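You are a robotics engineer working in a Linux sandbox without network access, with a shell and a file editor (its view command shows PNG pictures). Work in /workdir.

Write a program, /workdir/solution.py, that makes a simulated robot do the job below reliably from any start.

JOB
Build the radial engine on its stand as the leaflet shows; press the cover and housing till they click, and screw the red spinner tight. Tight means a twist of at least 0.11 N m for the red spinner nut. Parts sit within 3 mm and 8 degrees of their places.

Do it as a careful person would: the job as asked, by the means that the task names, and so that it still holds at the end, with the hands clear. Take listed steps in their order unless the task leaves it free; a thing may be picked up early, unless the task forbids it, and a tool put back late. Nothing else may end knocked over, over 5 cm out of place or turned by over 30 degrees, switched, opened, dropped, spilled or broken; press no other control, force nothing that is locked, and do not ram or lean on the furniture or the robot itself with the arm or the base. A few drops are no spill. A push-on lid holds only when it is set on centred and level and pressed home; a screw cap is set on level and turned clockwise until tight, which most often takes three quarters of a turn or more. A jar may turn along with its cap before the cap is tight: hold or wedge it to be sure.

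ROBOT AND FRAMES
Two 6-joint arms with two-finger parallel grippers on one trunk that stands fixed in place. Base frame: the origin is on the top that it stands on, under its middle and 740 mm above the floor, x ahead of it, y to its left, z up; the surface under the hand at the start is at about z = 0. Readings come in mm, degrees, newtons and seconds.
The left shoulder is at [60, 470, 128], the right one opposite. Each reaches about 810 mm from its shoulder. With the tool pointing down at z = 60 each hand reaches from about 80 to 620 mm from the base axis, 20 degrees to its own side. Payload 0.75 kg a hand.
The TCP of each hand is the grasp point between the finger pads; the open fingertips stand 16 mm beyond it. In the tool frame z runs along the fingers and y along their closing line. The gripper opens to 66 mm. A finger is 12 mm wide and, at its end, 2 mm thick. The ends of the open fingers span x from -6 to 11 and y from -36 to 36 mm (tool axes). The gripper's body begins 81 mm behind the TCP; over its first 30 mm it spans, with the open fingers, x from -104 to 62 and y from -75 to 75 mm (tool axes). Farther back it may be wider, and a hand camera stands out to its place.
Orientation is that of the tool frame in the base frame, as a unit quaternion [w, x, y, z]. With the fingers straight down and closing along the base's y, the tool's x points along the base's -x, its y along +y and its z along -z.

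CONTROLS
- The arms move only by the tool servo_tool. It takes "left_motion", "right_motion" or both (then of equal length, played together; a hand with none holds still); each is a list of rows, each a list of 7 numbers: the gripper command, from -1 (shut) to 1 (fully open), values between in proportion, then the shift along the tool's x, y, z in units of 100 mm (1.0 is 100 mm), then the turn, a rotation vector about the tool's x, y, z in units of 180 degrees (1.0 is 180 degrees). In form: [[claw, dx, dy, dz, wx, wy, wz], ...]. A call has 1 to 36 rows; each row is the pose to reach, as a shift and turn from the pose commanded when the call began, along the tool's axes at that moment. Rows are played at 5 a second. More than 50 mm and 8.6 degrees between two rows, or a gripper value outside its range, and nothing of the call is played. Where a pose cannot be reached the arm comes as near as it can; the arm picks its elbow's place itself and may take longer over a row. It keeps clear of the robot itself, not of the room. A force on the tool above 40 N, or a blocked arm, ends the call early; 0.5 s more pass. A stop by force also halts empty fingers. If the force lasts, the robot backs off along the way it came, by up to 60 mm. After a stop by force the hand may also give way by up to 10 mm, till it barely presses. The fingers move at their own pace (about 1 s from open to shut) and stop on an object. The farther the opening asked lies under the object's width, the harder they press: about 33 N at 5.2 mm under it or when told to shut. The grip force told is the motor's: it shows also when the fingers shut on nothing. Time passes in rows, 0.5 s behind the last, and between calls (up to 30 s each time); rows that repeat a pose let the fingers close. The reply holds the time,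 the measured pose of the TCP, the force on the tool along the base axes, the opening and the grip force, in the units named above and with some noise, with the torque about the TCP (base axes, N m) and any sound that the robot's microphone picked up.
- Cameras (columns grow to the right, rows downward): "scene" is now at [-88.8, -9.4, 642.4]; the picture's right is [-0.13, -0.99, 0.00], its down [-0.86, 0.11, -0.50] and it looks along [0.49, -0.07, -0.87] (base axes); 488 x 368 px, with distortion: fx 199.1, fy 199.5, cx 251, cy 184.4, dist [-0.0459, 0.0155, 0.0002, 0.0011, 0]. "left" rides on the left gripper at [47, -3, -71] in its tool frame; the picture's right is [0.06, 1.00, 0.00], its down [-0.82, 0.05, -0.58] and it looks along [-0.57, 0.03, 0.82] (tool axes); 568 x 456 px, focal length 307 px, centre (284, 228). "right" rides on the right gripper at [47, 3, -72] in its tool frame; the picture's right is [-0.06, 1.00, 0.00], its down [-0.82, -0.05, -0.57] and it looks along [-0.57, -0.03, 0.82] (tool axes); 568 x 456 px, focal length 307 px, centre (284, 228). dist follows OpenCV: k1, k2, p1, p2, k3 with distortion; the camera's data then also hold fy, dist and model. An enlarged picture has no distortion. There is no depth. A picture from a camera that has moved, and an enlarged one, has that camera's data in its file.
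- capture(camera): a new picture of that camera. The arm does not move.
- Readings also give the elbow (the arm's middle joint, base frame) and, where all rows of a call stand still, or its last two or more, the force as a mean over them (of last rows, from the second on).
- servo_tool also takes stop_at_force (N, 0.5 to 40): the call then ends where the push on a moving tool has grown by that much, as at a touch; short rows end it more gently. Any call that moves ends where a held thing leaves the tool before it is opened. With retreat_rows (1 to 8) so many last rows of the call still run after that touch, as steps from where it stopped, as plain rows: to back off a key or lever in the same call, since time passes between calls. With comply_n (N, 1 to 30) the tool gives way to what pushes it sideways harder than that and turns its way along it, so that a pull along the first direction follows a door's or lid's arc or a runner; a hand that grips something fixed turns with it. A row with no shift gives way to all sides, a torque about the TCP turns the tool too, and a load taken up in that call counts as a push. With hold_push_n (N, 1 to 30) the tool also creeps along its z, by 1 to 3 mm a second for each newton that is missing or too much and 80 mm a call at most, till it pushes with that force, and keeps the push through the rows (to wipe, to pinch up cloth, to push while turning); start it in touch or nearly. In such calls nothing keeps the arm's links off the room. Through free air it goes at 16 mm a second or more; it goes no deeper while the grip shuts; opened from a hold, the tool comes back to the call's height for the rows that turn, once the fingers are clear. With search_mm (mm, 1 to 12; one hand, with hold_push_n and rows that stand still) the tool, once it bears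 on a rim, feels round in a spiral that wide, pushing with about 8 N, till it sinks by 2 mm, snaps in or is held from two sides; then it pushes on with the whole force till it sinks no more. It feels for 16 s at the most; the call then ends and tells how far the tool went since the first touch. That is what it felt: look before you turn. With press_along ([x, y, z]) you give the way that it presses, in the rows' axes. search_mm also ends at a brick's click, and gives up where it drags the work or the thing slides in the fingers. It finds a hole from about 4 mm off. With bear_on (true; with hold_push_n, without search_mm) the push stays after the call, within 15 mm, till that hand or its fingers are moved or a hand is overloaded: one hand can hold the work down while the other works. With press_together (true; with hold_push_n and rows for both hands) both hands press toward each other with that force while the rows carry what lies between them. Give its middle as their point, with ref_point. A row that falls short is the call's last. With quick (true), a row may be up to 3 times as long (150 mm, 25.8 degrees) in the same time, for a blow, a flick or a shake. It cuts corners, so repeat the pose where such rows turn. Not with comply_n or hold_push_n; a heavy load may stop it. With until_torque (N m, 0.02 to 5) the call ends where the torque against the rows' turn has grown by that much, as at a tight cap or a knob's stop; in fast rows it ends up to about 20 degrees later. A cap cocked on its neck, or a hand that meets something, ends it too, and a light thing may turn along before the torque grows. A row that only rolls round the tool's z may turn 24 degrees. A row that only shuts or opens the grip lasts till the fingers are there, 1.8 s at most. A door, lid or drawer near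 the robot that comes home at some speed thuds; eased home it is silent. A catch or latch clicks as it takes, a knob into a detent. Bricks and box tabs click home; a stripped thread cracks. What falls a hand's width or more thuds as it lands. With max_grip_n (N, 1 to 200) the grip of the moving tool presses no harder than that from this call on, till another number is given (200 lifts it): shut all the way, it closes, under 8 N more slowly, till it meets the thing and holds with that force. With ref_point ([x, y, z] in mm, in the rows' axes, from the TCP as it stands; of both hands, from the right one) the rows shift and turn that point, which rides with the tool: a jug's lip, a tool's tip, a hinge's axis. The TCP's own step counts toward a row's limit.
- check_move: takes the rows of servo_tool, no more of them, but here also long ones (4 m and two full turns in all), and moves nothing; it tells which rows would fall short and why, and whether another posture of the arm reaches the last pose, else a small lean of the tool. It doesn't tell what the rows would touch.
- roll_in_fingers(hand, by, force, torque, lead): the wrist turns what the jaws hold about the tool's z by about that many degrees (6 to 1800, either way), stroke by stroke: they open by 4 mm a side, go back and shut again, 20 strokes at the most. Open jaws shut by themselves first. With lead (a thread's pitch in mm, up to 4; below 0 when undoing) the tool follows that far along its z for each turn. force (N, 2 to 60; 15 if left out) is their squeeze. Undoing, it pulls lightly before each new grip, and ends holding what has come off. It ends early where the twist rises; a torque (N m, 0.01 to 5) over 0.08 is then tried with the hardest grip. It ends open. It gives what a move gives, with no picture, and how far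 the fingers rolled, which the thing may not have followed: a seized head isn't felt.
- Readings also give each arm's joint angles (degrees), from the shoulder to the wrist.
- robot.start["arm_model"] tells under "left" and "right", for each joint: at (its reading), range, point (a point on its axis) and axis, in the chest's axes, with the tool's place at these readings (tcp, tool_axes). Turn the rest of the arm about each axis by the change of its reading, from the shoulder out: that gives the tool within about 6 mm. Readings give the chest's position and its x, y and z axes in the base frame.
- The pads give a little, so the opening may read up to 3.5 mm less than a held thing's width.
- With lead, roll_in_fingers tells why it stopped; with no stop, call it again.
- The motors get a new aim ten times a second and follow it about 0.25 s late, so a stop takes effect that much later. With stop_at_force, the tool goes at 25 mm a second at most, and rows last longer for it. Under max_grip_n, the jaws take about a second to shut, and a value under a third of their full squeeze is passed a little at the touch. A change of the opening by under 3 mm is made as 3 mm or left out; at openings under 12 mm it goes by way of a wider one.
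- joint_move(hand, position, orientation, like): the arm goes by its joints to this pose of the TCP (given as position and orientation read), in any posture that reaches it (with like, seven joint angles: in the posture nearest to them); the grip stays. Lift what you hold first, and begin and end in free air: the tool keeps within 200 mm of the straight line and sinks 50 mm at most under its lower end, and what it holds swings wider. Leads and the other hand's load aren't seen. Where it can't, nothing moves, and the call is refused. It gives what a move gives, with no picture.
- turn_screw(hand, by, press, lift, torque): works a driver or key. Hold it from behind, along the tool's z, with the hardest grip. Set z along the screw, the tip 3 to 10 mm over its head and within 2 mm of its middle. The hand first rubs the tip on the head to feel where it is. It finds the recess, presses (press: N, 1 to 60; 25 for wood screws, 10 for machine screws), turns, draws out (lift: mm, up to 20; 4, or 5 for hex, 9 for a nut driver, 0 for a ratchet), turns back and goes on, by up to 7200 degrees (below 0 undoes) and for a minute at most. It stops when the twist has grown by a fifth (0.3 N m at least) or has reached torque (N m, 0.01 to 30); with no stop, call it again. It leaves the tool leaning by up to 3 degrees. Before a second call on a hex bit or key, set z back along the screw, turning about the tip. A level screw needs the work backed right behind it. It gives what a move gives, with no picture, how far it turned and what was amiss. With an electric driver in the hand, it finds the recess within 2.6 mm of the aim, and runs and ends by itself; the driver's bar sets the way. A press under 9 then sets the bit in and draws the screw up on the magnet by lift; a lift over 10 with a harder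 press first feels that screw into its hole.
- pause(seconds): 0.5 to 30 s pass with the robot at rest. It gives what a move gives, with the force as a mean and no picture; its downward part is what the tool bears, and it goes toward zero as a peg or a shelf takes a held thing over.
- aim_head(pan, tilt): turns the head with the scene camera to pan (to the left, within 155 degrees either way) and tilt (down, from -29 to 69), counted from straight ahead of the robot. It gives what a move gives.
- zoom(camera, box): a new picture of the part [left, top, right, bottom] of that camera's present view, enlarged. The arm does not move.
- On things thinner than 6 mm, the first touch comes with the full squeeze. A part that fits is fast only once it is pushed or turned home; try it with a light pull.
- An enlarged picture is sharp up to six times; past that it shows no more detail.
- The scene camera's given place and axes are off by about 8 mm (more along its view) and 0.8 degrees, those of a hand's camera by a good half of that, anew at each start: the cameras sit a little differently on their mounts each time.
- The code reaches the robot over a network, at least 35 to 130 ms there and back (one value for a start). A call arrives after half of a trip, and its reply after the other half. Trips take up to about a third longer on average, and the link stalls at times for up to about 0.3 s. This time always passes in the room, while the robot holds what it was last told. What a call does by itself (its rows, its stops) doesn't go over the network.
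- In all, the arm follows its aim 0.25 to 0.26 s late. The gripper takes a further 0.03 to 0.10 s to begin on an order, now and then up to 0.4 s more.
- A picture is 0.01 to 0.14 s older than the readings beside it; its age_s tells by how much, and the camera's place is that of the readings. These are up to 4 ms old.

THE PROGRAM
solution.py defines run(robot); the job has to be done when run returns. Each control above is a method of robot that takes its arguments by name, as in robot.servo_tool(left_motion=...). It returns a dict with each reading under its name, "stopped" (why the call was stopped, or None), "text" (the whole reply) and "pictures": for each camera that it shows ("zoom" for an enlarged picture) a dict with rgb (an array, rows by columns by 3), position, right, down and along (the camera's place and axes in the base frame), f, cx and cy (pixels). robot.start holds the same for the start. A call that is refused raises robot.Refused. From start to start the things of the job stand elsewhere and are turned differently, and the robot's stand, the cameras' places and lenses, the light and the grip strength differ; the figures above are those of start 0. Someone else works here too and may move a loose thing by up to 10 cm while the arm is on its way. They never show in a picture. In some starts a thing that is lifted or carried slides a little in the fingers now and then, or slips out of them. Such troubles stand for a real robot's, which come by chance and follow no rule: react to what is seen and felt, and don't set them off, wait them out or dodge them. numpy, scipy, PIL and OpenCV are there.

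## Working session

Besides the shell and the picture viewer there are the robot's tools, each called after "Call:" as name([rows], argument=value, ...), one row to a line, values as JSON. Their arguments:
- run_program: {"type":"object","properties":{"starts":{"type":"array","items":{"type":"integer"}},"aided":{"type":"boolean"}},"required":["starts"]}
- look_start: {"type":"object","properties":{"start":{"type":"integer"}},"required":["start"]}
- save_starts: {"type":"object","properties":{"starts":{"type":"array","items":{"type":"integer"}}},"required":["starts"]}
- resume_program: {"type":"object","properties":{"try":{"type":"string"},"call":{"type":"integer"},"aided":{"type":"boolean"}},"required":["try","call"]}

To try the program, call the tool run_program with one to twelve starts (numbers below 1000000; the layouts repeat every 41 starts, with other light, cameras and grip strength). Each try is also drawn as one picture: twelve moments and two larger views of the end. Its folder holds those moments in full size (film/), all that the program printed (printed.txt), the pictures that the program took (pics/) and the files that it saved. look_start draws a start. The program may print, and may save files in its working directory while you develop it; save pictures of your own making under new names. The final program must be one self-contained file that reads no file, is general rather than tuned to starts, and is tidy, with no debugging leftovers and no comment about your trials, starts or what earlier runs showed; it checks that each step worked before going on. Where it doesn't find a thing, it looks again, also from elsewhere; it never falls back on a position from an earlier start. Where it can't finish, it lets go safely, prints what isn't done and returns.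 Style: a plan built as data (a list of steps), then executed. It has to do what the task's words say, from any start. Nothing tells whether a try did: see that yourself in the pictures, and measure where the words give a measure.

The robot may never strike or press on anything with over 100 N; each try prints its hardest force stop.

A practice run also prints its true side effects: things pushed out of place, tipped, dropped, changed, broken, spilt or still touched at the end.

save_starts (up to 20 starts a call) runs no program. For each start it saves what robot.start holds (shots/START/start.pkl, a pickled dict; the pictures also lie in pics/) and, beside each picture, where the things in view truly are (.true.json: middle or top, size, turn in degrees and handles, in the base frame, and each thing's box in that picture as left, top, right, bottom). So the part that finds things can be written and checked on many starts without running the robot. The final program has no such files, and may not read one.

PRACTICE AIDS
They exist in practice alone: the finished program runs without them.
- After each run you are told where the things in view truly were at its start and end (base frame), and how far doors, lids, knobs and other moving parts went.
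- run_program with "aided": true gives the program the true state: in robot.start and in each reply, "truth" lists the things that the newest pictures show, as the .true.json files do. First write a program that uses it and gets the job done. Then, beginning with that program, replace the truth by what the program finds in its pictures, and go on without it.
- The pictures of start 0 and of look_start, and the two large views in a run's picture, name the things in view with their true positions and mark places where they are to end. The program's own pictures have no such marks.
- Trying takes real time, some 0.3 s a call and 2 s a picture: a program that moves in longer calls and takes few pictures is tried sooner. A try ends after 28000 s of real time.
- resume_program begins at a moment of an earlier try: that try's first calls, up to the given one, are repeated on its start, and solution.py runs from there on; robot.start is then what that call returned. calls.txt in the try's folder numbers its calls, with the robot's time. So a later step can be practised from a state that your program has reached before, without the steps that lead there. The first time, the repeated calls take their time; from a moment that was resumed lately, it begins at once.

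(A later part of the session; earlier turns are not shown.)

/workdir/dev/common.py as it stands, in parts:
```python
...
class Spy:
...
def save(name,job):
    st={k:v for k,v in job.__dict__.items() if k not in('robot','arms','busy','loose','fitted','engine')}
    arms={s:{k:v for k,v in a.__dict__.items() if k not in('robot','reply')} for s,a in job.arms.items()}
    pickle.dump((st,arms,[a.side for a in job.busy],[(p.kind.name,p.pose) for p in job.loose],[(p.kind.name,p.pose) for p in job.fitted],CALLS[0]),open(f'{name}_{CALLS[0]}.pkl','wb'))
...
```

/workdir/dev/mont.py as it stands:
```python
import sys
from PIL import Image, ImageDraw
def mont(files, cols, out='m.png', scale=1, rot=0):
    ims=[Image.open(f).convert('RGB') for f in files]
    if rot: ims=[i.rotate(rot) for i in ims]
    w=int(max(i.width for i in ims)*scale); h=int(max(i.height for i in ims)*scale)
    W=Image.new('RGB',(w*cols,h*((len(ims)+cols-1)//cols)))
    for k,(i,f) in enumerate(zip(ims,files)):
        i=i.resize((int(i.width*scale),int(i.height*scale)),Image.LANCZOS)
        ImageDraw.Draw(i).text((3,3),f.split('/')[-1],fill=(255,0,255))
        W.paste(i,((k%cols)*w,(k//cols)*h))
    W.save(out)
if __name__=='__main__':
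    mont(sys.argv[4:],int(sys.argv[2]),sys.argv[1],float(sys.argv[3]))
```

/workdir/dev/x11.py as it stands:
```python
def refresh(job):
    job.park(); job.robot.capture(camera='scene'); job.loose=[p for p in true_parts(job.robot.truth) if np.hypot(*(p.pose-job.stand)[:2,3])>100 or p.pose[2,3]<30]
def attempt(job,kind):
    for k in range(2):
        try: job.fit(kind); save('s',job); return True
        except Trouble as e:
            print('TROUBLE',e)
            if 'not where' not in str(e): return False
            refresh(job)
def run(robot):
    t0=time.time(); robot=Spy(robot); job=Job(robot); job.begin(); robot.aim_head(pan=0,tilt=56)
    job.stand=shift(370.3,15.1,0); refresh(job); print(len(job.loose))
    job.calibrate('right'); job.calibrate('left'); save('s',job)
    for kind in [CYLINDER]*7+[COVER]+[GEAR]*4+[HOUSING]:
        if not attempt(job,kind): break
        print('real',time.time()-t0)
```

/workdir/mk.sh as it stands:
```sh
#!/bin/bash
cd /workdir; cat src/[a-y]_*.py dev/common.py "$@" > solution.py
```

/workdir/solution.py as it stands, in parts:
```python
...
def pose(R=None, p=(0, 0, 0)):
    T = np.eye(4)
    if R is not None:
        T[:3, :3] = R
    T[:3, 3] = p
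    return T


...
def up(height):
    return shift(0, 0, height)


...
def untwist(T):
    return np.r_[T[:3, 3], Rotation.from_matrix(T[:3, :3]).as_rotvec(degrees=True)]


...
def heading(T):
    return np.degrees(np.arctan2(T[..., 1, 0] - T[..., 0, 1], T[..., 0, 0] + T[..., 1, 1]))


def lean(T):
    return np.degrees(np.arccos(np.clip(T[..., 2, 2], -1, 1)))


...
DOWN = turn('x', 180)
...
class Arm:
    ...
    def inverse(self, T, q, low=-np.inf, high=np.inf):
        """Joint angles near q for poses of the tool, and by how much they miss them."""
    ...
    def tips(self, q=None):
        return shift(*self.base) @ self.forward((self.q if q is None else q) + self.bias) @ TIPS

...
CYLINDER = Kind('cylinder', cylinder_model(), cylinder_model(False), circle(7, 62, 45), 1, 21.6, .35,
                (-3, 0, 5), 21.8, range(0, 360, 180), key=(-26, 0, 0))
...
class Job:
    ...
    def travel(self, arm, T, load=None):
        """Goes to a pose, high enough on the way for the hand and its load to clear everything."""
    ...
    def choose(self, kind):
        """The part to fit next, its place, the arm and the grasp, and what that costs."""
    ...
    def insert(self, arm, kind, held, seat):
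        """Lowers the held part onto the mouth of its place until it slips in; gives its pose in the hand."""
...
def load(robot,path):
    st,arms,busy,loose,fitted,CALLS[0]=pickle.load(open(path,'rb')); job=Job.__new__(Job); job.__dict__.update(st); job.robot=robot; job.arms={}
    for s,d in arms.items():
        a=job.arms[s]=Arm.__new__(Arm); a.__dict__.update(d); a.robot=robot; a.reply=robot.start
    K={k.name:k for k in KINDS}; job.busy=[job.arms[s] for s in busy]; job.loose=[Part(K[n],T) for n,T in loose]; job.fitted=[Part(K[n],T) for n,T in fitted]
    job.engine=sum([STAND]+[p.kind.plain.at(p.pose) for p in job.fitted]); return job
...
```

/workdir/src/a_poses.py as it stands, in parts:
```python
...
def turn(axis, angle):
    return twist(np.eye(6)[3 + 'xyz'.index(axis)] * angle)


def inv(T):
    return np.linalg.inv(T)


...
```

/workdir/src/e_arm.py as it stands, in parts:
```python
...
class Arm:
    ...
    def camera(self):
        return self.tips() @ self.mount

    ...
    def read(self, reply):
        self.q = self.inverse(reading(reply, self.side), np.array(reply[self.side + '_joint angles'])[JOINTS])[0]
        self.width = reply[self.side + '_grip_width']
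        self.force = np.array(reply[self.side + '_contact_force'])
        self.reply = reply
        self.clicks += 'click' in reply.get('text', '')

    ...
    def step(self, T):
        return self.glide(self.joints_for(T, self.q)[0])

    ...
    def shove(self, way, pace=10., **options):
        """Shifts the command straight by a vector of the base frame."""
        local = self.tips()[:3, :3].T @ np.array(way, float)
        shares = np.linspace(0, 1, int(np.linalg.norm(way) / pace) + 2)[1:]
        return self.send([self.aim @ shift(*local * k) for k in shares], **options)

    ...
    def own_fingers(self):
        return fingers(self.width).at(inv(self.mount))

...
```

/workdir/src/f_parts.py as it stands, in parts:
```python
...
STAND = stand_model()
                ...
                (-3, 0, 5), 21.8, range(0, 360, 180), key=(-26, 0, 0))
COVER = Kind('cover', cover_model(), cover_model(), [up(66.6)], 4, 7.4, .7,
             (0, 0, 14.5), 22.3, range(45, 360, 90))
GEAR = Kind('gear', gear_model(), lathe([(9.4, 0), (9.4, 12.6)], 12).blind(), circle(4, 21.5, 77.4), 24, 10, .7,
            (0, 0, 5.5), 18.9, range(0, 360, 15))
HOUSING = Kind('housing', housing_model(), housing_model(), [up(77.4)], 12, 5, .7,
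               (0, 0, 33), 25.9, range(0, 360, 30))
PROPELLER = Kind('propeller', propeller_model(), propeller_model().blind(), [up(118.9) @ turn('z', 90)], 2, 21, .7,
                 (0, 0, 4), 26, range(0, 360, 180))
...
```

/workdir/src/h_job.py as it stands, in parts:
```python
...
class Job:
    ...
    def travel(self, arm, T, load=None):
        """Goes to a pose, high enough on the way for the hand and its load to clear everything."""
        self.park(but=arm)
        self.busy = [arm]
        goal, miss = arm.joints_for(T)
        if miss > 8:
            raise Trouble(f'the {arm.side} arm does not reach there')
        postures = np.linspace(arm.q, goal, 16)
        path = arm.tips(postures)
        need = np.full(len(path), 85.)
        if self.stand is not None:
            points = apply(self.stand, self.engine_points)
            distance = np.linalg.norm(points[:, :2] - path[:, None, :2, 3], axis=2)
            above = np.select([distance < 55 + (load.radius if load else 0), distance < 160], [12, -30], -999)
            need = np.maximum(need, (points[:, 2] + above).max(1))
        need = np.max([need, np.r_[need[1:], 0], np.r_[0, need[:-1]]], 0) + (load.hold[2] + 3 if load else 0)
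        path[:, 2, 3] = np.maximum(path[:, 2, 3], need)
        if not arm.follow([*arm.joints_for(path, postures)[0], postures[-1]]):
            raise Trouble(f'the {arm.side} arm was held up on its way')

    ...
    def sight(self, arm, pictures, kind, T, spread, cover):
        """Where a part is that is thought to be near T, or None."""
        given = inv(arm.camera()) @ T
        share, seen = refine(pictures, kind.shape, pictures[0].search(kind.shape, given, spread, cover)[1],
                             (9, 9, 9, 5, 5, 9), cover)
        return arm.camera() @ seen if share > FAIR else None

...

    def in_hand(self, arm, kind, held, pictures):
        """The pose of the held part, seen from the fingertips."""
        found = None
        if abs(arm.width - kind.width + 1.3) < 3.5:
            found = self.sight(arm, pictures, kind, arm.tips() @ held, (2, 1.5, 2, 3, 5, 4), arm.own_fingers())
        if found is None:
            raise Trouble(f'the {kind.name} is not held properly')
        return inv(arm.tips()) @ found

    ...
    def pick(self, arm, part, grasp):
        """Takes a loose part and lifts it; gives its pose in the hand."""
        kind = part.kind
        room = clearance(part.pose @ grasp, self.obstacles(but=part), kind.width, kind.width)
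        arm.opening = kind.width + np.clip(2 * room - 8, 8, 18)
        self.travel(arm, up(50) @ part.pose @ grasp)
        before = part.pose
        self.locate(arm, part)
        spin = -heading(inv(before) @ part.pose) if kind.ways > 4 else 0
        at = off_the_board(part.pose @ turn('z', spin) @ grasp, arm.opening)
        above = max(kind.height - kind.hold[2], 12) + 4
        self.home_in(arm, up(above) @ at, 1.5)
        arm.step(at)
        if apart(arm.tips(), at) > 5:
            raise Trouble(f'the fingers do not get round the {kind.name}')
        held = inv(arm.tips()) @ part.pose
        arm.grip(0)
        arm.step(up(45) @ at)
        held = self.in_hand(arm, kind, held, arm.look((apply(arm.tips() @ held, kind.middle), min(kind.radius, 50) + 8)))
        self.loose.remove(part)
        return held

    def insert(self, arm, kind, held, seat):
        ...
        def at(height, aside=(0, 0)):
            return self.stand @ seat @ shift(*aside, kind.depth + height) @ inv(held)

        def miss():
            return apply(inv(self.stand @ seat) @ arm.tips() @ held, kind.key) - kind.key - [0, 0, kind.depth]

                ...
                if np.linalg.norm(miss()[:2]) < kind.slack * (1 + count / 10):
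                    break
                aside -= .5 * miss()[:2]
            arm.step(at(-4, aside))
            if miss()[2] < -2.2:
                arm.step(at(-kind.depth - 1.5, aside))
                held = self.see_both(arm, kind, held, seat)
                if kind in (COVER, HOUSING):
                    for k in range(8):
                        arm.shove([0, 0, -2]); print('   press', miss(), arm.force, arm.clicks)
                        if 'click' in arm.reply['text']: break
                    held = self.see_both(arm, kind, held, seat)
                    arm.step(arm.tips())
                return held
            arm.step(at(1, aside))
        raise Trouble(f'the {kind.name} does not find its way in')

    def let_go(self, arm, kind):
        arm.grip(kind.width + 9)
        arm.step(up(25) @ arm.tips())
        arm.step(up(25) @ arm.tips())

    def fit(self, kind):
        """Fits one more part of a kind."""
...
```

View /workdir/m.png

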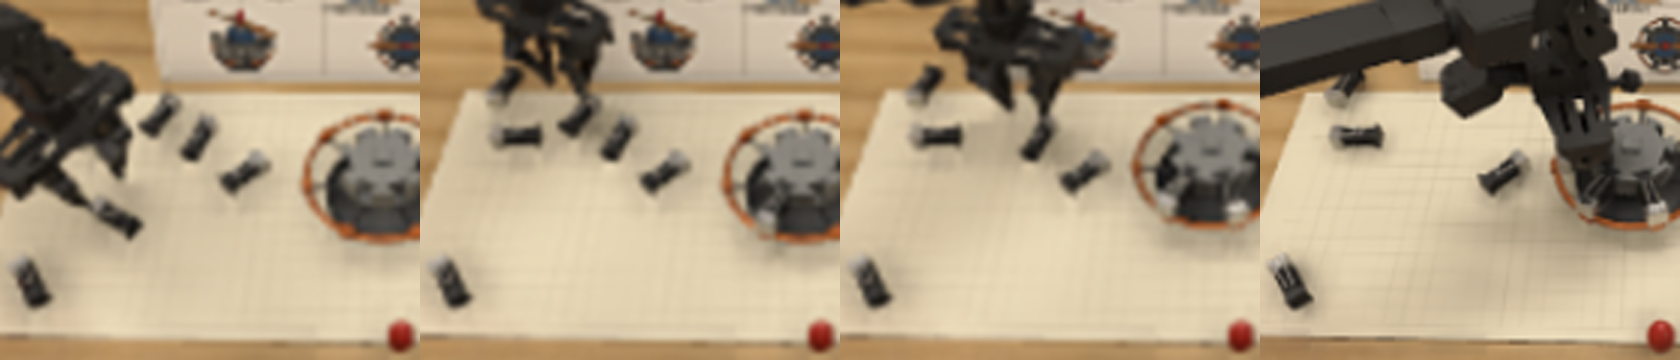

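```bash
cd /workdir && cat > dev/t5.py <<'E'
import sys; sys.path.insert(0,'/workdir')
from solution import *
class Fake:
    start={}
    Refused=Exception
job=load(Fake(),'runs/019_start2/s_114.pkl')
arm=job.arms['left']
print(untwist(arm.tips()),arm.q,arm.trim)
part,seat,arm,g,c=job.choose.__wrapped__(job,CYLINDER)
def send(aims,**k):
    for a in aims: 
        q=arm.inverse(a,arm.q)[0]; arm.q=q; T=arm.tips(q-arm.trim); print(T[:3,3],heading(T@DOWN),lean(T@DOWN),q)
    return True
arm.send=send
job.travel(arm,up(50)@part.pose@CYLINDER.grasps[g])
E
python3 dev/t5.py
```

```text
[ 317.42   -3.94   78.17 -172.37  -39.13    0.01] [ 61.94  41.45  51.81   2.99  86.48 -92.04] [-0.31 -0.27 -0.47 -0.11  0.28 -0.27]
[326.61   4.65  86.09] 31.64104869450797 3.1012645338037927 [ 60.3   40.07  51.83   2.92  87.25 -87.59]
[337.11  15.23  86.09] 38.86609993459816 2.9284834880407034 [ 58.72  38.9   53.93   2.96  86.16 -81.93]
[347.09  26.17  86.09] 46.09212802904522 2.7558735598734208 [ 57.14  37.72  56.03   3.01  85.08 -76.28]
[356.56  37.43  86.08] 53.319141994230954 2.583485692105428 [ 55.55  36.55  58.11   3.05  84.02 -70.62]
[365.5   49.    86.09] 60.54742042804209 2.4113641840318905 [ 53.97  35.36  60.18   3.1   82.97 -64.97]
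[373.9   60.84  86.09] 67.77673425436679 2.2395576887599016 [ 52.39  34.18  62.24   3.14  81.93 -59.32]
[381.76  72.93  86.09] 75.00708009023907 2.068108298528558 [ 50.81  32.99  64.3    3.19  80.9  -53.66]
[389.06  85.23  85.92] 82.23681280787287 1.8970930687367744 [ 49.23  31.8   66.36   3.23  79.86 -48.01]
[395.81  97.71  85.08] 89.4606019882195 1.726675097279518 [ 47.65  30.63  68.51   3.28  78.72 -42.36]
[402.01 110.38  85.01] 96.69381408306825 1.5565262957724952 [ 46.07  29.43  70.55   3.32  77.72 -36.71]
[407.65 123.19  85.02] 103.9289690125611 1.3868469847894251 [ 44.49  28.22  72.57   3.37  76.74 -31.06]
[412.73 136.12  85.02] 111.16530664309293 1.217677968677921 [ 42.91  27.    74.59   3.41  75.78 -25.41]
[417.26 149.14  85.  ] 118.40286427478664 1.049036454085028 [ 41.33  25.78  76.6    3.46  74.83 -19.76]
[421.23 162.23  85.01] 125.64189548017526 0.8809391957443767 [ 39.75  24.54  78.61   3.5   73.9  -14.1 ]
[424.64 175.37  85.02] 132.882327164438 0.7133954794091644 [38.17 23.3  80.61  3.55 72.98 -8.45]
[427.51 188.54  85.02] 140.12409759944234 0.546407955647411 [36.59 22.05 82.6   3.59 72.07 -2.8 ]
[429.83 201.7   85.01] 147.36724550733177 0.3799755784768617 [35.01 20.79 84.59  3.63 71.18  2.85]
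[431.61 214.85  85.  ] 154.611830760795 0.21409358801722556 [33.43 19.52 86.57  3.68 70.31  8.5 ]
[432.85 227.96  85.02] 161.85821948804292 0.0487655740099047 [31.85 18.23 88.55  3.72 69.45 14.16]
[433.12 231.83  60.5 ] 163.99999994189812 2.091309789151873e-06 [31.38 19.47 91.62  3.73 65.1  15.83]
```

```bash
cd /workdir && python3 - <<'E'
p='src/h_job.py'; s=open(p).read()
s=s.replace("need = np.full(len(path), 85.)","need = np.full(len(path), 95.)")
s=s.replace("distance < 160], [12, -30], -999)","distance < 160], [28, -20], -999)")
s=s.replace('''        arm.step(up(25) @ arm.tips())
        arm.step(up(25) @ arm.tips())''','''        start = arm.tips()
        for height in (30, 60):
            arm.step(up(height) @ start)''')
s=s.replace("arm.step(up(45) @ at)","arm.step(up(55) @ at)")
open(p,'w').write(s)
E
./mk.sh dev/x11.py; python3 -c "import solution"
```

```text
(no output)
```

Call:
run_program(starts=[2], aided=true)

```text
start 2: the program ran to its end; ended at 458 s after 503 calls; force stops 0; side effects: radial gear is still touched; picture: runs/020_start2/film.png
truly, at the start (base frame, mm): finned cylinder middle [517.0, 390.0, 17.0], turned 165.0 degrees; finned cylinder middle [437.0, 355.0, 18.0], turned 93.0 degrees; finned cylinder middle [436.0, 231.0, 18.0], turned -16.0 degrees; finned cylinder middle [471.0, 284.0, 18.0], turned -25.0 degrees; finned cylinder middle [325.0, 306.0, 18.0], turned 59.0 degrees; finned cylinder middle [387.0, 171.0, 18.0], turned -47.0 degrees; finned cylinder middle [245.0, 377.0, 18.0], turned 38.0 degrees; planet gear middle [484.0, -105.0, 12.0], turned -162.0 degrees; planet gear middle [516.0, -236.0, 12.0], turned 149.0 degrees; planet gear middle [350.0, -405.0, 12.0], turned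 -73.0 degrees; wooden propeller middle [212.0, -173.0, 12.0], turned -40.0 degrees; crankcase cover middle [445.0, -190.0, 18.0], turned -90.0 degrees; blue gear housing middle [438.0, -427.0, 35.0], turned 80.0 degrees; red spinner nut middle [194.0, -5.0, 21.0], turned 106.0 degrees; engine stand middle [372.0, 15.0, 40.0], turned -90.0 degrees; cream work board middle [355.0, 15.0, 3.0], turned -90.0 degrees
truly, at the end (base frame, mm): finned cylinder middle [357.0, -45.0, 58.0], turned -103.0 degrees; finned cylinder middle [410.0, 63.0, 58.0], turned 51.0 degrees; finned cylinder middle [357.0, 76.0, 58.0], turned 102.0 degrees; finned cylinder middle [315.0, -11.0, 58.0], turned -155.0 degrees; finned cylinder middle [315.0, 42.0, 58.0], turned 154.0 degrees; finned cylinder middle [433.0, 15.0, 58.0], turned -1.0 degrees; finned cylinder middle [409.0, -33.0, 58.0], turned -52.0 degrees; planet gear middle [372.0, 37.0, 85.0], turned -114.0 degrees; planet gear middle [516.0, -236.0, 12.0], turned 149.0 degrees; planet gear middle [349.0, 16.0, 86.0], turned 6.0 degrees; planet gear middle [370.0, -6.0, 86.0], turned 94.0 degrees; wooden propeller middle [212.0, -173.0, 12.0], turned -40.0 degrees; crankcase cover middle [371.0, 15.0, 81.0], turned 178.0 degrees; blue gear housing middle [438.0, -426.0, 35.0], turned 80.0 degrees; red spinner nut middle [194.0, -5.0, 21.0], turned 106.0 degrees; engine stand middle [373.0, 15.0, 40.0], turned -90.0 degrees
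_engine stand 0.83
   [429] sight gear 0.71
  FITTED [ 0.5  -0.08  2.29 -0.2   0.61 -1.08]
real 459.26461386680603
[429] t=392.2 CHOOSE gear [ 350.  -405.     5.5    0.     0.   -73. ] seat 180 right grasp 0 -10 cost 0.3
   [432] sight gear 0.71
   [438] grip (0,) 17.1
   [441] sight gear 0.69
   held [  0.83  -0.17   6.67  -0.67 -10.08  -7.24] change [-0.52  0.27 -1.1  -0.03  0.09  0.07]
   [448] sight gear 0.72
   held [ 1.   -0.21  7.19 -0.4  -9.67 -7.24] change [-0.12  0.   -0.53 -0.29 -0.39 -0.03]
   [448] see_engine stand 0.62
   both: stand [371.32  15.79   2.63  -0.06  -1.02   0.46] rel [ 0.14 -0.73  7.07  0.2   0.41 -0.72]
   [456] stroke miss [-0.33  0.43  0.36] F [-0.7  1.   4.8]
   [457] step miss [ 0.59 -0.5  -3.74] F [0.  0.3 2.1]
   [458] step miss [ 0.96 -0.25 -9.95] F [1.7 6.7 8.7]
   [460] sight gear 0.69
   held [ 0.9  -0.17  6.74 -0.69 -9.82 -7.34] change [ 0.08 -0.    0.45  0.29  0.13  0.13]
   [460] see_engine stand 0.66
   both: stand [371.88  15.51   1.94  -0.1   -0.85  -0.04] rel [ 0.28 -0.   -8.86  0.08 -0.16  0.76]
   [461] grip (27.9,) 27.9
   [464] see_engine stand 0.83
   [464] sight gear 0.74
  FITTED [0.26 0.57 1.82 1.19 0.55 0.86]
real 500.0502519607544
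[464] t=425.6 CHOOSE gear [ 484.  -105.     5.5   -0.    -0.  -162. ] seat 90 right grasp 15 18 cost 1.1
   [467] sight gear 0.75
   [471] grip (0,) 17.7
   [474] sight gear 0.76
   held [-0.44 -0.05  6.47 -0.45 18.28  6.14] change [-0.01  2.14 -1.24 -0.03 -0.4   0.62]
   [481] sight gear 0.70
   held [-0.23 -0.02  6.67 -0.27 18.9   5.97] change [-0.13 -0.04 -0.2  -0.11 -0.63  0.19]
   [481] see_engine stand 0.44
   both: stand [370.92  14.18   2.7   -1.28  -0.02  -0.18] rel [ 0.83 -0.19  6.6  -0.1   0.16 -0.01]
   [485] stroke miss [-0.4  -1.03  1.04] F [-1.9  0.1  5. ]
   [487] stroke miss [-0.17 -0.62  0.85] F [-0.4  2.9  4.8]
   [488] step miss [-2.09 -0.31  0.35] F [3.1 6.9 9.2]
   [489] step miss [-1.14 -0.04  0.64] F [-2.8 -2.1  3.7]
   [491] sight gear 0.75
   held [-0.42 -0.05  6.59 -0.42 20.85  5.81] change [ 0.41  0.06  0.1   0.27 -1.93  0.13]
   [491] see_engine stand 0.62
   both: stand [370.93  14.72   2.32  -0.46   0.23  -0.55] rel [-1.29 -0.69  0.79  0.8  -2.21  0.38]
   [497] stroke miss [-0.44 -1.7   0.89] F [-1.5 -0.5  5.8]
   [499] stroke miss [-0.1   0.72 -0.48] F [-0.7  0.9  4.2]
   [500] step miss [ 0.62  0.24 -5.38] F [-1.  -0.1  3.2]
   [501] step miss [ 0.14  0.54 -9.28] F [1.  1.6 7.8]
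   [503] sight gear 0.40
TROUBLE the gear is not held properly
```

```bash
cd /workdir; grep -nE "CHOOSE|FITTED|SAYS|press|TROUBLE" runs/020_start2/printed.txt | cut -c1-170; awk '/CHOOSE cover/,/CHOOSE gear/' runs/020_start2/printed.txt | cut -c1-170
```

```text
18:[37] t=56.0 CHOOSE cylinder [325.  306.    5.5   0.    0.   59. ] seat 154 left grasp 180 0 cost 0.0
39:  FITTED [-0.27  0.19  0.2  -0.24 -0.   -0.27]
41:[73] t=90.9 CHOOSE cylinder [471.  284.    5.5   0.    0.  -25. ] seat -154 left grasp 180 0 cost 0.0
80:  FITTED [-0.18 -0.03  0.06 -0.04 -0.09 -0.13]
82:[130] t=139.6 CHOOSE cylinder [436.  231.    5.5   0.    0.  -16. ] seat 103 left grasp 180 0 cost 0.0
113:  FITTED [ 0.08 -0.35 -0.38 -0.13 -0.2  -0.24]
115:[175] t=178.2 CHOOSE cylinder [437.  355.    5.5   0.    0.   93. ] seat 51 left grasp 180 0 cost 0.0
135:  FITTED [ 0.16 -0.19 -0.14 -0.33 -0.73 -0.32]
137:[208] t=204.7 CHOOSE cylinder [387.  171.    5.5   0.    0.  -47. ] seat 0 left grasp 180 10 cost 0.8
157:  FITTED [ 1.22  0.11 -1.06 -0.14 -1.16 -0.18]
159:[241] t=231.2 CHOOSE cylinder [245.  377.    5.5   0.    0.   38. ] seat -51 left grasp 180 18 cost 1.0
215:  FITTED [ 1.04 -0.11 -0.69 -0.07 -0.93 -0.33]
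217:[322] t=292.5 CHOOSE cylinder [517.  390.    4.5   0.    0.  165. ] seat -103 left grasp 0 -10 cost 1.9
237:  FITTED [ 0.24  0.15  0.52 -0.57 -0.21  0.44]
239:[355] t=35.4 CHOOSE cover [ 445.  -190.     5.5    0.     0.   -90. ] seat 0 right grasp 45 10 cost 0.6
255:   press [-0.04 -0.66 -5.55] [ 2.6  6.9 11.2] 0
256:   press [-0.07 -0.74 -5.57] [-0.5  0.8  9.7] 0
257:   press [-0.07 -0.84 -5.56] [ 2.1  3.2 14.4] 0
258:   press [-0.23 -0.87 -5.66] [ 0.7  3.2 14. ] 0
259:   press [-0.22 -1.11 -5.69] [-1.6  0.5 17.1] 0
260:   press [-0.28 -1.14 -5.79] [-1.3  0.3 18.2] 0
261:   press [-0.43 -1.31 -5.81] [-1.4 -0.4 17.1] 0
262:   press [-0.51 -1.42 -5.82] [-1.7 -1.2 19.1] 0
271:  FITTED [ 0.03 -0.06  2.03  0.18 -0.33  0.06]
273:[398] t=363.1 CHOOSE gear [ 528.  -349.     2.5    0.     0.    67. ] seat -90 right grasp 0 -10 cost 0.3
292:  FITTED [ 0.5  -0.08  2.29 -0.2   0.61 -1.08]
294:[429] t=392.2 CHOOSE gear [ 350.  -405.     5.5    0.     0.   -73. ] seat 180 right grasp 0 -10 cost 0.3
313:  FITTED [0.26 0.57 1.82 1.19 0.55 0.86]
315:[464] t=425.6 CHOOSE gear [ 484.  -105.     5.5   -0.    -0.  -162. ] seat 90 right grasp 15 18 cost 1.1
337:TROUBLE the gear is not held properly
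[355] t=35.4 CHOOSE cover [ 445.  -190.     5.5    0.     0.   -90. ] seat 0 right grasp 45 10 cost 0.6
   [359] sight cover 0.79
   [365] grip (0,) 20.5
   [368] sight cover 0.73
   held [ 1.06  0.95 13.25 -4.16  8.92 44.82] change [-0.29 -0.22  1.4   0.12  0.23  0.06]
   [375] sight cover 0.74
   held [ 1.03  0.87 13.19 -4.12  9.07 44.9 ] change [ 0.07  0.08  0.06  0.01 -0.16 -0.08]
   [375] see_engine stand 0.66
   both: stand [370.48  15.73   0.7    0.06   0.24  -0.34] rel [ 0.39  0.52  7.28  0.02 -0.26 -0.7 ]
   [379] stroke miss [ 0.24 -0.25 -0.34] F [-0.8  0.6  1.5]
   [380] step miss [-0.63  0.34 -4.01] F [-1.   0.5  2.7]
   [381] step miss [-0.53 -0.06 -6.01] F [1.7 5.3 7.7]
   [383] sight cover 0.74
   held [ 1.04  0.87 13.19 -4.07  9.01 44.94] change [-0.02 -0.01  0.01 -0.07  0.04 -0.03]
   [383] see_engine stand 0.71
   both: stand [370.85  15.24   0.13  -0.09   0.37  -0.28] rel [-0.02 -0.38 -5.44 -0.09  0.09  0.09]
   press [-0.04 -0.66 -5.55] [ 2.6  6.9 11.2] 0
   press [-0.07 -0.74 -5.57] [-0.5  0.8  9.7] 0
   press [-0.07 -0.84 -5.56] [ 2.1  3.2 14.4] 0
   press [-0.23 -0.87 -5.66] [ 0.7  3.2 14. ] 0
   press [-0.22 -1.11 -5.69] [-1.6  0.5 17.1] 0
   press [-0.28 -1.14 -5.79] [-1.3  0.3 18.2] 0
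   press [-0.43 -1.31 -5.81] [-1.4 -0.4 17.1] 0
   press [-0.51 -1.42 -5.82] [-1.7 -1.2 19.1] 0
   [393] sight cover 0.74
   held [ 0.9   0.68 13.03 -5.02 10.18 45.11] change [ 0.3   0.48  0.13  1.29 -0.71 -0.24]
   [393] see_engine stand 0.70
   both: stand [370.89  15.63   0.02  -0.08   0.47  -0.24] rel [-0.05 -0.56 -5.59  0.06  0.11 -0.07]
   [394] step miss [-0.11 -0.58 -5.38] F [-2.5 -3.7  3.4]
   [395] grip (31.3,) 31.6
   [398] see_engine stand 0.78
   [398] sight cover 0.75
  FITTED [ 0.03 -0.06  2.03  0.18 -0.33  0.06]
real 419.0750403404236
[398] t=363.1 CHOOSE gear [ 528.  -349.     2.5    0.     0.    67. ] seat -90 right grasp 0 -10 cost 0.3
```

```bash
cd /workdir && python3 - <<'E'
p='src/h_job.py'; s=open(p).read()
s=s.replace('''                    for k in range(8):
                        arm.shove([0, 0, -2]); print('   press', miss(), arm.force, arm.clicks)
                        if 'click' in arm.reply['text']: break
''','''                    for f in (10, 15, 20, 25, 30, 30):
                        arm.send([arm.aim] * 8, hold_push_n=f, press_along=(-arm.tips()[2, :3]).tolist()); print('   press', f, miss(), arm.force, arm.clicks)
                        if 'click' in arm.reply['text']: break
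''')
open(p,'w').write(s)
E
cat > dev/x12.py <<'E'
def run(robot):
    robot=Spy(robot); job=load(robot,'/workdir/runs/020_start2/s_355.pkl')
    job.fit(COVER); save('s',job)
E
./mk.sh dev/x12.py; python3 -c "import solution"
```

```text
(no output)
```

Call:
resume_program(try="020_start2", call=355, aided=true)

```text
start 2: the program ran to its end; ended at 373 s after 45 calls; force stops 0; side effects: none; picture: runs/021_start2/film.png
truly, at the start (base frame, mm): finned cylinder middle [517.0, 390.0, 17.0], turned 165.0 degrees; finned cylinder middle [437.0, 355.0, 18.0], turned 93.0 degrees; finned cylinder middle [436.0, 231.0, 18.0], turned -16.0 degrees; finned cylinder middle [471.0, 284.0, 18.0], turned -25.0 degrees; finned cylinder middle [325.0, 306.0, 18.0], turned 59.0 degrees; finned cylinder middle [387.0, 171.0, 18.0], turned -47.0 degrees; finned cylinder middle [245.0, 377.0, 18.0], turned 38.0 degrees; planet gear middle [484.0, -105.0, 12.0], turned -162.0 degrees; planet gear middle [516.0, -236.0, 12.0], turned 149.0 degrees; planet gear middle [350.0, -405.0, 12.0], turned -73.0 degrees; wooden propeller middle [212.0, -173.0, 12.0], turned -40.0 degrees; crankcase cover middle [445.0, -190.0, 18.0], turned -90.0 degrees; blue gear housing middle [438.0, -427.0, 35.0], turned 80.0 degrees; red spinner nut middle [194.0, -5.0, 21.0], turned 106.0 degrees; engine stand middle [372.0, 15.0, 40.0], turned -90.0 degrees; cream work board middle [355.0, 15.0, 3.0], turned -90.0 degrees
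truly, at the end (base frame, mm): finned cylinder middle [358.0, -44.0, 58.0], turned -103.0 degrees; finned cylinder middle [410.0, 64.0, 58.0], turned 51.0 degrees; finned cylinder middle [358.0, 77.0, 58.0], turned 102.0 degrees; finned cylinder middle [316.0, -10.0, 58.0], turned -155.0 degrees; finned cylinder middle [316.0, 43.0, 58.0], turned 154.0 degrees; finned cylinder middle [434.0, 16.0, 58.0], turned -1.0 degrees; finned cylinder middle [410.0, -32.0, 58.0], turned -52.0 degrees; planet gear middle [484.0, -105.0, 12.0], turned -162.0 degrees; planet gear middle [516.0, -236.0, 12.0], turned 149.0 degrees; planet gear middle [350.0, -405.0, 12.0], turned -73.0 degrees; wooden propeller middle [212.0, -173.0, 12.0], turned -40.0 degrees; crankcase cover middle [371.0, 16.0, 80.0], turned 180.0 degrees; red spinner nut middle [194.0, -5.0, 21.0], turned 106.0 degrees; engine stand middle [374.0, 16.0, 40.0], turned -90.0 degrees; cream work board middle [355.0, 15.0, 3.0], turned -90.0 degrees; red tray middle [300.0, 665.0, 14.0], turned -90.0 degrees
[355] t=321.1 CHOOSE cover [ 445.  -190.     5.5    0.     0.   -90. ] seat 0 right grasp 45 10 cost 0.6
   [359] sight cover 0.79
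   [365] grip (0,) 20.5
   [368] sight cover 0.73
   held [ 1.84  1.76 14.02 -3.81  9.09 44.93] change [ 0.24 -0.67  0.23 -0.06  0.14 -0.3 ]
   [375] sight cover 0.73
   held [ 1.8   1.7  13.95 -3.79  9.2  44.98] change [ 0.07  0.07  0.06  0.02 -0.11 -0.04]
   [375] see_engine stand 0.69
   both: stand [370.21  15.34   0.56   0.     0.57  -0.15] rel [ 0.54  0.62  6.99 -0.12  0.42 -0.35]
   [381] stroke miss [-0.63  0.58  0.59] F [-0.4  0.6  2.5]
   [383] stroke miss [ 0.42 -0.34 -1.03] F [-2.6 -2.8 -0.1]
   [384] step miss [ 0.09  0.04 -5.22] F [0.4 4.4 2.3]
   [385] step miss [-0.35 -0.4  -5.83] F [2.9 6.4 9.2]
   [387] sight cover 0.74
   held [ 1.82  1.69 13.94 -3.85  9.1  44.97] change [-0.04  0.01  0.01  0.01  0.11  0.01]
   [387] see_engine stand 0.70
   both: stand [370.76  15.19   0.24  -0.14   0.45  -0.22] rel [ 0.01 -0.37 -5.49 -0.2   0.06  0.  ]
   press 10 [ 0.02 -0.81 -5.61] [-0.3  2.2  9.6] 0
   press 15 [-0.25 -1.15 -5.82] [-0.8  1.3 16.6] 0
   [390] servo_tool SAYS ['heard: snap']
   press 20 [-0.34 -1.21 -7.15] [-3.8 -4.6 21. ] 0
   press 25 [-1.17 -2.09 -8.34] [-4.6 -6.1 26.9] 0
   press 30 [-1.63 -2.62 -8.54] [-4.9 -5.5 31.2] 0
   press 30 [-1.99 -3.15 -8.73] [-5.1 -4.7 33. ] 0
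   [395] sight cover 0.73
   held [ 0.83  0.61 12.04 -5.46 11.13 45.08] change [ 1.25  1.55  1.87  2.19 -1.23 -0.23]
   [395] see_engine stand 0.70
   both: stand [371.72  16.5   -0.17  -0.11   0.55  -0.36] rel [ 0.38 -0.24 -6.56  0.03  0.32  0.01]
   [396] step miss [ 0.26 -0.32 -6.27] F [-5.8 -6.4  0.8]
   [397] grip (31.3,) 31.6
   [400] see_engine stand 0.77
   [400] sight cover 0.78
  FITTED [ 0.21 -0.05  0.85  0.25 -0.34  0.15]
```

```bash
cd /workdir && tail -2 runs/021_start2/calls.txt; ls runs/021_start2/*.pkl; python3 - <<'E'
p='src/h_job.py'; s=open(p).read()
s=s.replace("for f in (10, 15, 20, 25, 30, 30):","for f in (12, 18, 24, 30, 30):")
s=s.replace("if 'click' in arm.reply['text']: break","if 'snap' in arm.reply['text']: break")
s=s.replace('''    def in_hand(self, arm, kind, held, pictures):
        """The pose of the held part, seen from the fingertips."""
        found = None
        if abs(arm.width - kind.width + 1.3) < 3.5:
            found = self.sight(arm, pictures, kind, arm.tips() @ held, (2, 1.5, 2, 3, 5, 4), arm.own_fingers())
''','''    def in_hand(self, arm, kind, held, pictures):
        """The pose of the held part, seen from the fingertips."""
        found, cover = None, arm.own_fingers() + self.engine.at(inv(arm.camera()) @ self.stand)
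        if abs(arm.width - kind.width + 1.3) < 3.5:
            found = self.sight(arm, pictures, kind, arm.tips() @ held, (2, 1.5, 2, 3, 5, 4), cover)
''')
open(p,'w').write(s)
p='src/f_parts.py'; s=open(p).read()
s=s.replace("[up(66.6)], 4, 7.4","[up(67.4)], 4, 6.6").replace("21.5, 77.4)","21.5, 78.2)").replace("[up(77.4)], 12, 5,","[up(78.2)], 12, 4.8,").replace("up(118.9)","up(119.7)").replace("up(133)","up(133.7)")
open(p,'w').write(s)
E
cat > dev/x12.py <<'E'
def run(robot):
    robot=Spy(robot); job=load(robot,'/workdir/runs/021_start2/s_400.pkl')
    job.fitted[-1].pose=COVER.seats[0]@turn('z',heading(job.fitted[-1].pose)); job.engine=sum([STAND]+[p.kind.plain.at(p.pose) for p in job.fitted])
    for k in [GEAR]*4+[HOUSING]:
        job.fit(k); save('s',job)
E
./mk.sh dev/x12.py; python3 -c "import solution"
```

```text
399 372.7 s joint_move
400 372.7 s capture
runs/021_start2/s_400.pkl
```

Call:
resume_program(try="021_start2", call=400, aided=true)

```text
start 2: the program crashed; ended at 467 s after 99 calls; force stops 0; side effects: none; picture: runs/022_start2/film.png
truly, at the start (base frame, mm): finned cylinder middle [517.0, 390.0, 17.0], turned 165.0 degrees; finned cylinder middle [437.0, 355.0, 18.0], turned 93.0 degrees; finned cylinder middle [436.0, 231.0, 18.0], turned -16.0 degrees; finned cylinder middle [471.0, 284.0, 18.0], turned -25.0 degrees; finned cylinder middle [325.0, 306.0, 18.0], turned 59.0 degrees; finned cylinder middle [387.0, 171.0, 18.0], turned -47.0 degrees; finned cylinder middle [245.0, 377.0, 18.0], turned 38.0 degrees; planet gear middle [484.0, -105.0, 12.0], turned -162.0 degrees; planet gear middle [516.0, -236.0, 12.0], turned 149.0 degrees; planet gear middle [350.0, -405.0, 12.0], turned -73.0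 degrees; wooden propeller middle [212.0, -173.0, 12.0], turned -40.0 degrees; crankcase cover middle [445.0, -190.0, 18.0], turned -90.0 degrees; blue gear housing middle [438.0, -427.0, 35.0], turned 80.0 degrees; red spinner nut middle [194.0, -5.0, 21.0], turned 106.0 degrees; engine stand middle [372.0, 15.0, 40.0], turned -90.0 degrees; cream work board middle [355.0, 15.0, 3.0], turned -90.0 degrees
truly, at the end (base frame, mm): finned cylinder middle [358.0, -44.0, 58.0], turned -103.0 degrees; finned cylinder middle [410.0, 64.0, 58.0], turned 51.0 degrees; finned cylinder middle [358.0, 77.0, 58.0], turned 102.0 degrees; finned cylinder middle [316.0, -10.0, 58.0], turned -155.0 degrees; finned cylinder middle [316.0, 43.0, 58.0], turned 154.0 degrees; finned cylinder middle [434.0, 16.0, 58.0], turned -1.0 degrees; finned cylinder middle [410.0, -32.0, 58.0], turned -52.0 degrees; planet gear middle [372.0, 38.0, 85.0], turned -99.0 degrees; planet gear middle [372.0, -5.0, 85.0], turned 96.0 degrees; planet gear middle [350.0, -405.0, 12.0], turned -73.0 degrees; planet gear middle [350.0, 17.0, 85.0], turned 6.0 degrees; wooden propeller middle [212.0, -173.0, 12.0], turned -40.0 degrees; crankcase cover middle [371.0, 17.0, 80.0], turned 180.0 degrees; blue gear housing middle [438.0, -426.0, 35.0], turned 80.0 degrees; red spinner nut middle [194.0, -5.0, 21.0], turned 106.0 degrees; putty pack middle [309.0, -655.0, 14.0], turned -90.0 degrees
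el [ 0.63 -1.42  6.23  0.05  0.81  0.73]
   [457] stroke miss [0.57 0.15 0.37] F [-0.6 -0.3  3.2]
   [458] step miss [ 0.68 -0.58 -3.9 ] F [0.2 1.3 1.7]
   [459] step miss [ 1.06 -0.55 -9.3 ] F [ 4.4  7.  10.3]
   [461] sight gear 0.77
   held [-2.3   0.38 -1.31  0.2  -2.45 -9.53] change [ 0.11 -0.    0.39  0.29  0.05 -0.14]
   [461] see_engine stand 0.73
   both: stand [371.91  16.52   0.11  -0.23  -0.33  -0.14] rel [ 0.91  0.04 -8.17 -0.01 -0.11 -0.26]
   [462] grip (27.9,) 27.6
   [465] see_engine stand 0.80
   [465] sight gear 0.76
  FITTED [0.33 0.26 1.39 0.72 0.94 0.11]
[465] t=434.3 CHOOSE gear [ 484.  -105.     5.5   -0.    -0.  -162. ] seat 90 right grasp 0 18 cost 1.1
   [468] sight gear 0.74
   [472] grip (0,) 17.1
   [475] sight gear 0.77
   held [ 0.8  -0.15  5.59  1.64 17.79 -8.3 ] change [-0.5   0.54 -0.04 -0.14  0.01  0.29]
   [480] sight gear 0.74
   held [ 0.85 -0.14  5.65  1.96 18.29 -8.45] change [-0.   -0.04 -0.06 -0.33 -0.48  0.19]
   [480] see_engine stand 0.66
   both: stand [370.89  16.76   1.32  -0.39   0.15  -0.48] rel [ 1.38  0.87  6.22  0.03 -0.14  0.7 ]
   [486] stroke miss [0.37 1.09 0.02] F [-1.3  1.3  2.7]
   [488] stroke miss [ 0.15 -0.15 -0.15] F [-0.7  1.1  3.4]
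   [489] step miss [ 0.44  0.21 -4.05] F [0.8 0.5 3.3]
   [490] step miss [ 0.47  0.65 -9.84] F [0.1 2.7 7.8]
   [492] sight gear 0.79
   held [ 0.86 -0.12  5.65  1.9  18.19 -8.35] change [-0.03 -0.02  0.    0.05  0.1  -0.11]
   [492] see_engine stand 0.75
   both: stand [371.69  16.71   0.57  -0.4    0.07  -0.44] rel [ 0.44 -0.04 -9.09  0.21 -0.18 -0.09]
   [493] grip (27.9,) 27.9
   [496] see_engine stand 0.74
   [496] sight gear 0.70
  FITTED [ 0.87 -0.03  2.51 -0.    0.32 -0.36]
[496] t=462.8 CHOOSE gear [ 350.  -405.     5.5    0.     0.   -73. ] seat 0 right grasp 0 -18 cost 1.8
   [499] sight gear 0.30
Traceback (most recent call last):
  File "solution.py", line 996, in run
    job.fit(k); save('s',job)
    ~~~~~~~^^^
  File "solution.py", line 907, in fit
    held = self.pick(arm, part, kind.grasps[g])
  File "solution.py", line 850, in pick
    self.locate(arm, part)
    ~~~~~~~~~~~^^^^^^^^^^^
  File "solution.py", line 774, in locate
    raise Trouble(f'the {kind.name} is not where it was')
<run_path>.Trouble: the gear is not where it was
```

```bash
cd /workdir && grep -E "CHOOSE|FITTED|held" runs/022_start2/printed.txt | cut -c1-150 | head -24; rm -f m.png; python3 dev/mont.py m.png 2 .7 runs/022_start2/d0499.jpg runs/022_start2/d0496.jpg runs/022_start2/d0461.jpg runs/022_start2/d0492.jpg
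```

```text
[400] t=372.7 CHOOSE gear [ 516.  -236.     5.5    0.     0.   149. ] seat -90 right grasp 0 -10 cost 0.3
   held [ -0.29  -0.06   4.58  -1.27 -10.38  -8.34] change [ 0.06  0.46  0.29  0.7   0.5  -0.06]
   held [ -0.18  -0.05   5.03  -0.98 -10.35  -8.37] change [-0.11 -0.03 -0.45 -0.29 -0.    0.  ]
   held [ -0.23  -0.05   4.7   -1.04 -10.44  -8.58] change [ 0.04 -0.    0.33  0.05  0.08  0.21]
  FITTED [-0.7  -0.47  0.77 -0.23  3.32  0.12]
[429] t=397.6 CHOOSE gear [ 528.  -349.     2.5    0.     0.    67. ] seat 180 right grasp 0 -10 cost 0.3
   held [-2.23  0.39 -0.75  0.66 -1.75 -9.61] change [ 1.87 -0.27  6.5  -1.97 -8.25  2.16]
   held [-2.2   0.39 -0.91  0.48 -2.38 -9.68] change [-0.02  0.01  0.14  0.23  0.61  0.07]
   held [-2.3   0.38 -1.31  0.2  -2.45 -9.53] change [ 0.11 -0.    0.39  0.29  0.05 -0.14]
  FITTED [0.33 0.26 1.39 0.72 0.94 0.11]
[465] t=434.3 CHOOSE gear [ 484.  -105.     5.5   -0.    -0.  -162. ] seat 90 right grasp 0 18 cost 1.1
   held [ 0.8  -0.15  5.59  1.64 17.79 -8.3 ] change [-0.5   0.54 -0.04 -0.14  0.01  0.29]
   held [ 0.85 -0.14  5.65  1.96 18.29 -8.45] change [-0.   -0.04 -0.06 -0.33 -0.48  0.19]
   held [ 0.86 -0.12  5.65  1.9  18.19 -8.35] change [-0.03 -0.02  0.    0.05  0.1  -0.11]
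  FITTED [ 0.87 -0.03  2.51 -0.    0.32 -0.36]
[496] t=462.8 CHOOSE gear [ 350.  -405.     5.5    0.     0.   -73. ] seat 0 right grasp 0 -18 cost 1.8
    held = self.pick(arm, part, kind.grasps[g])
```

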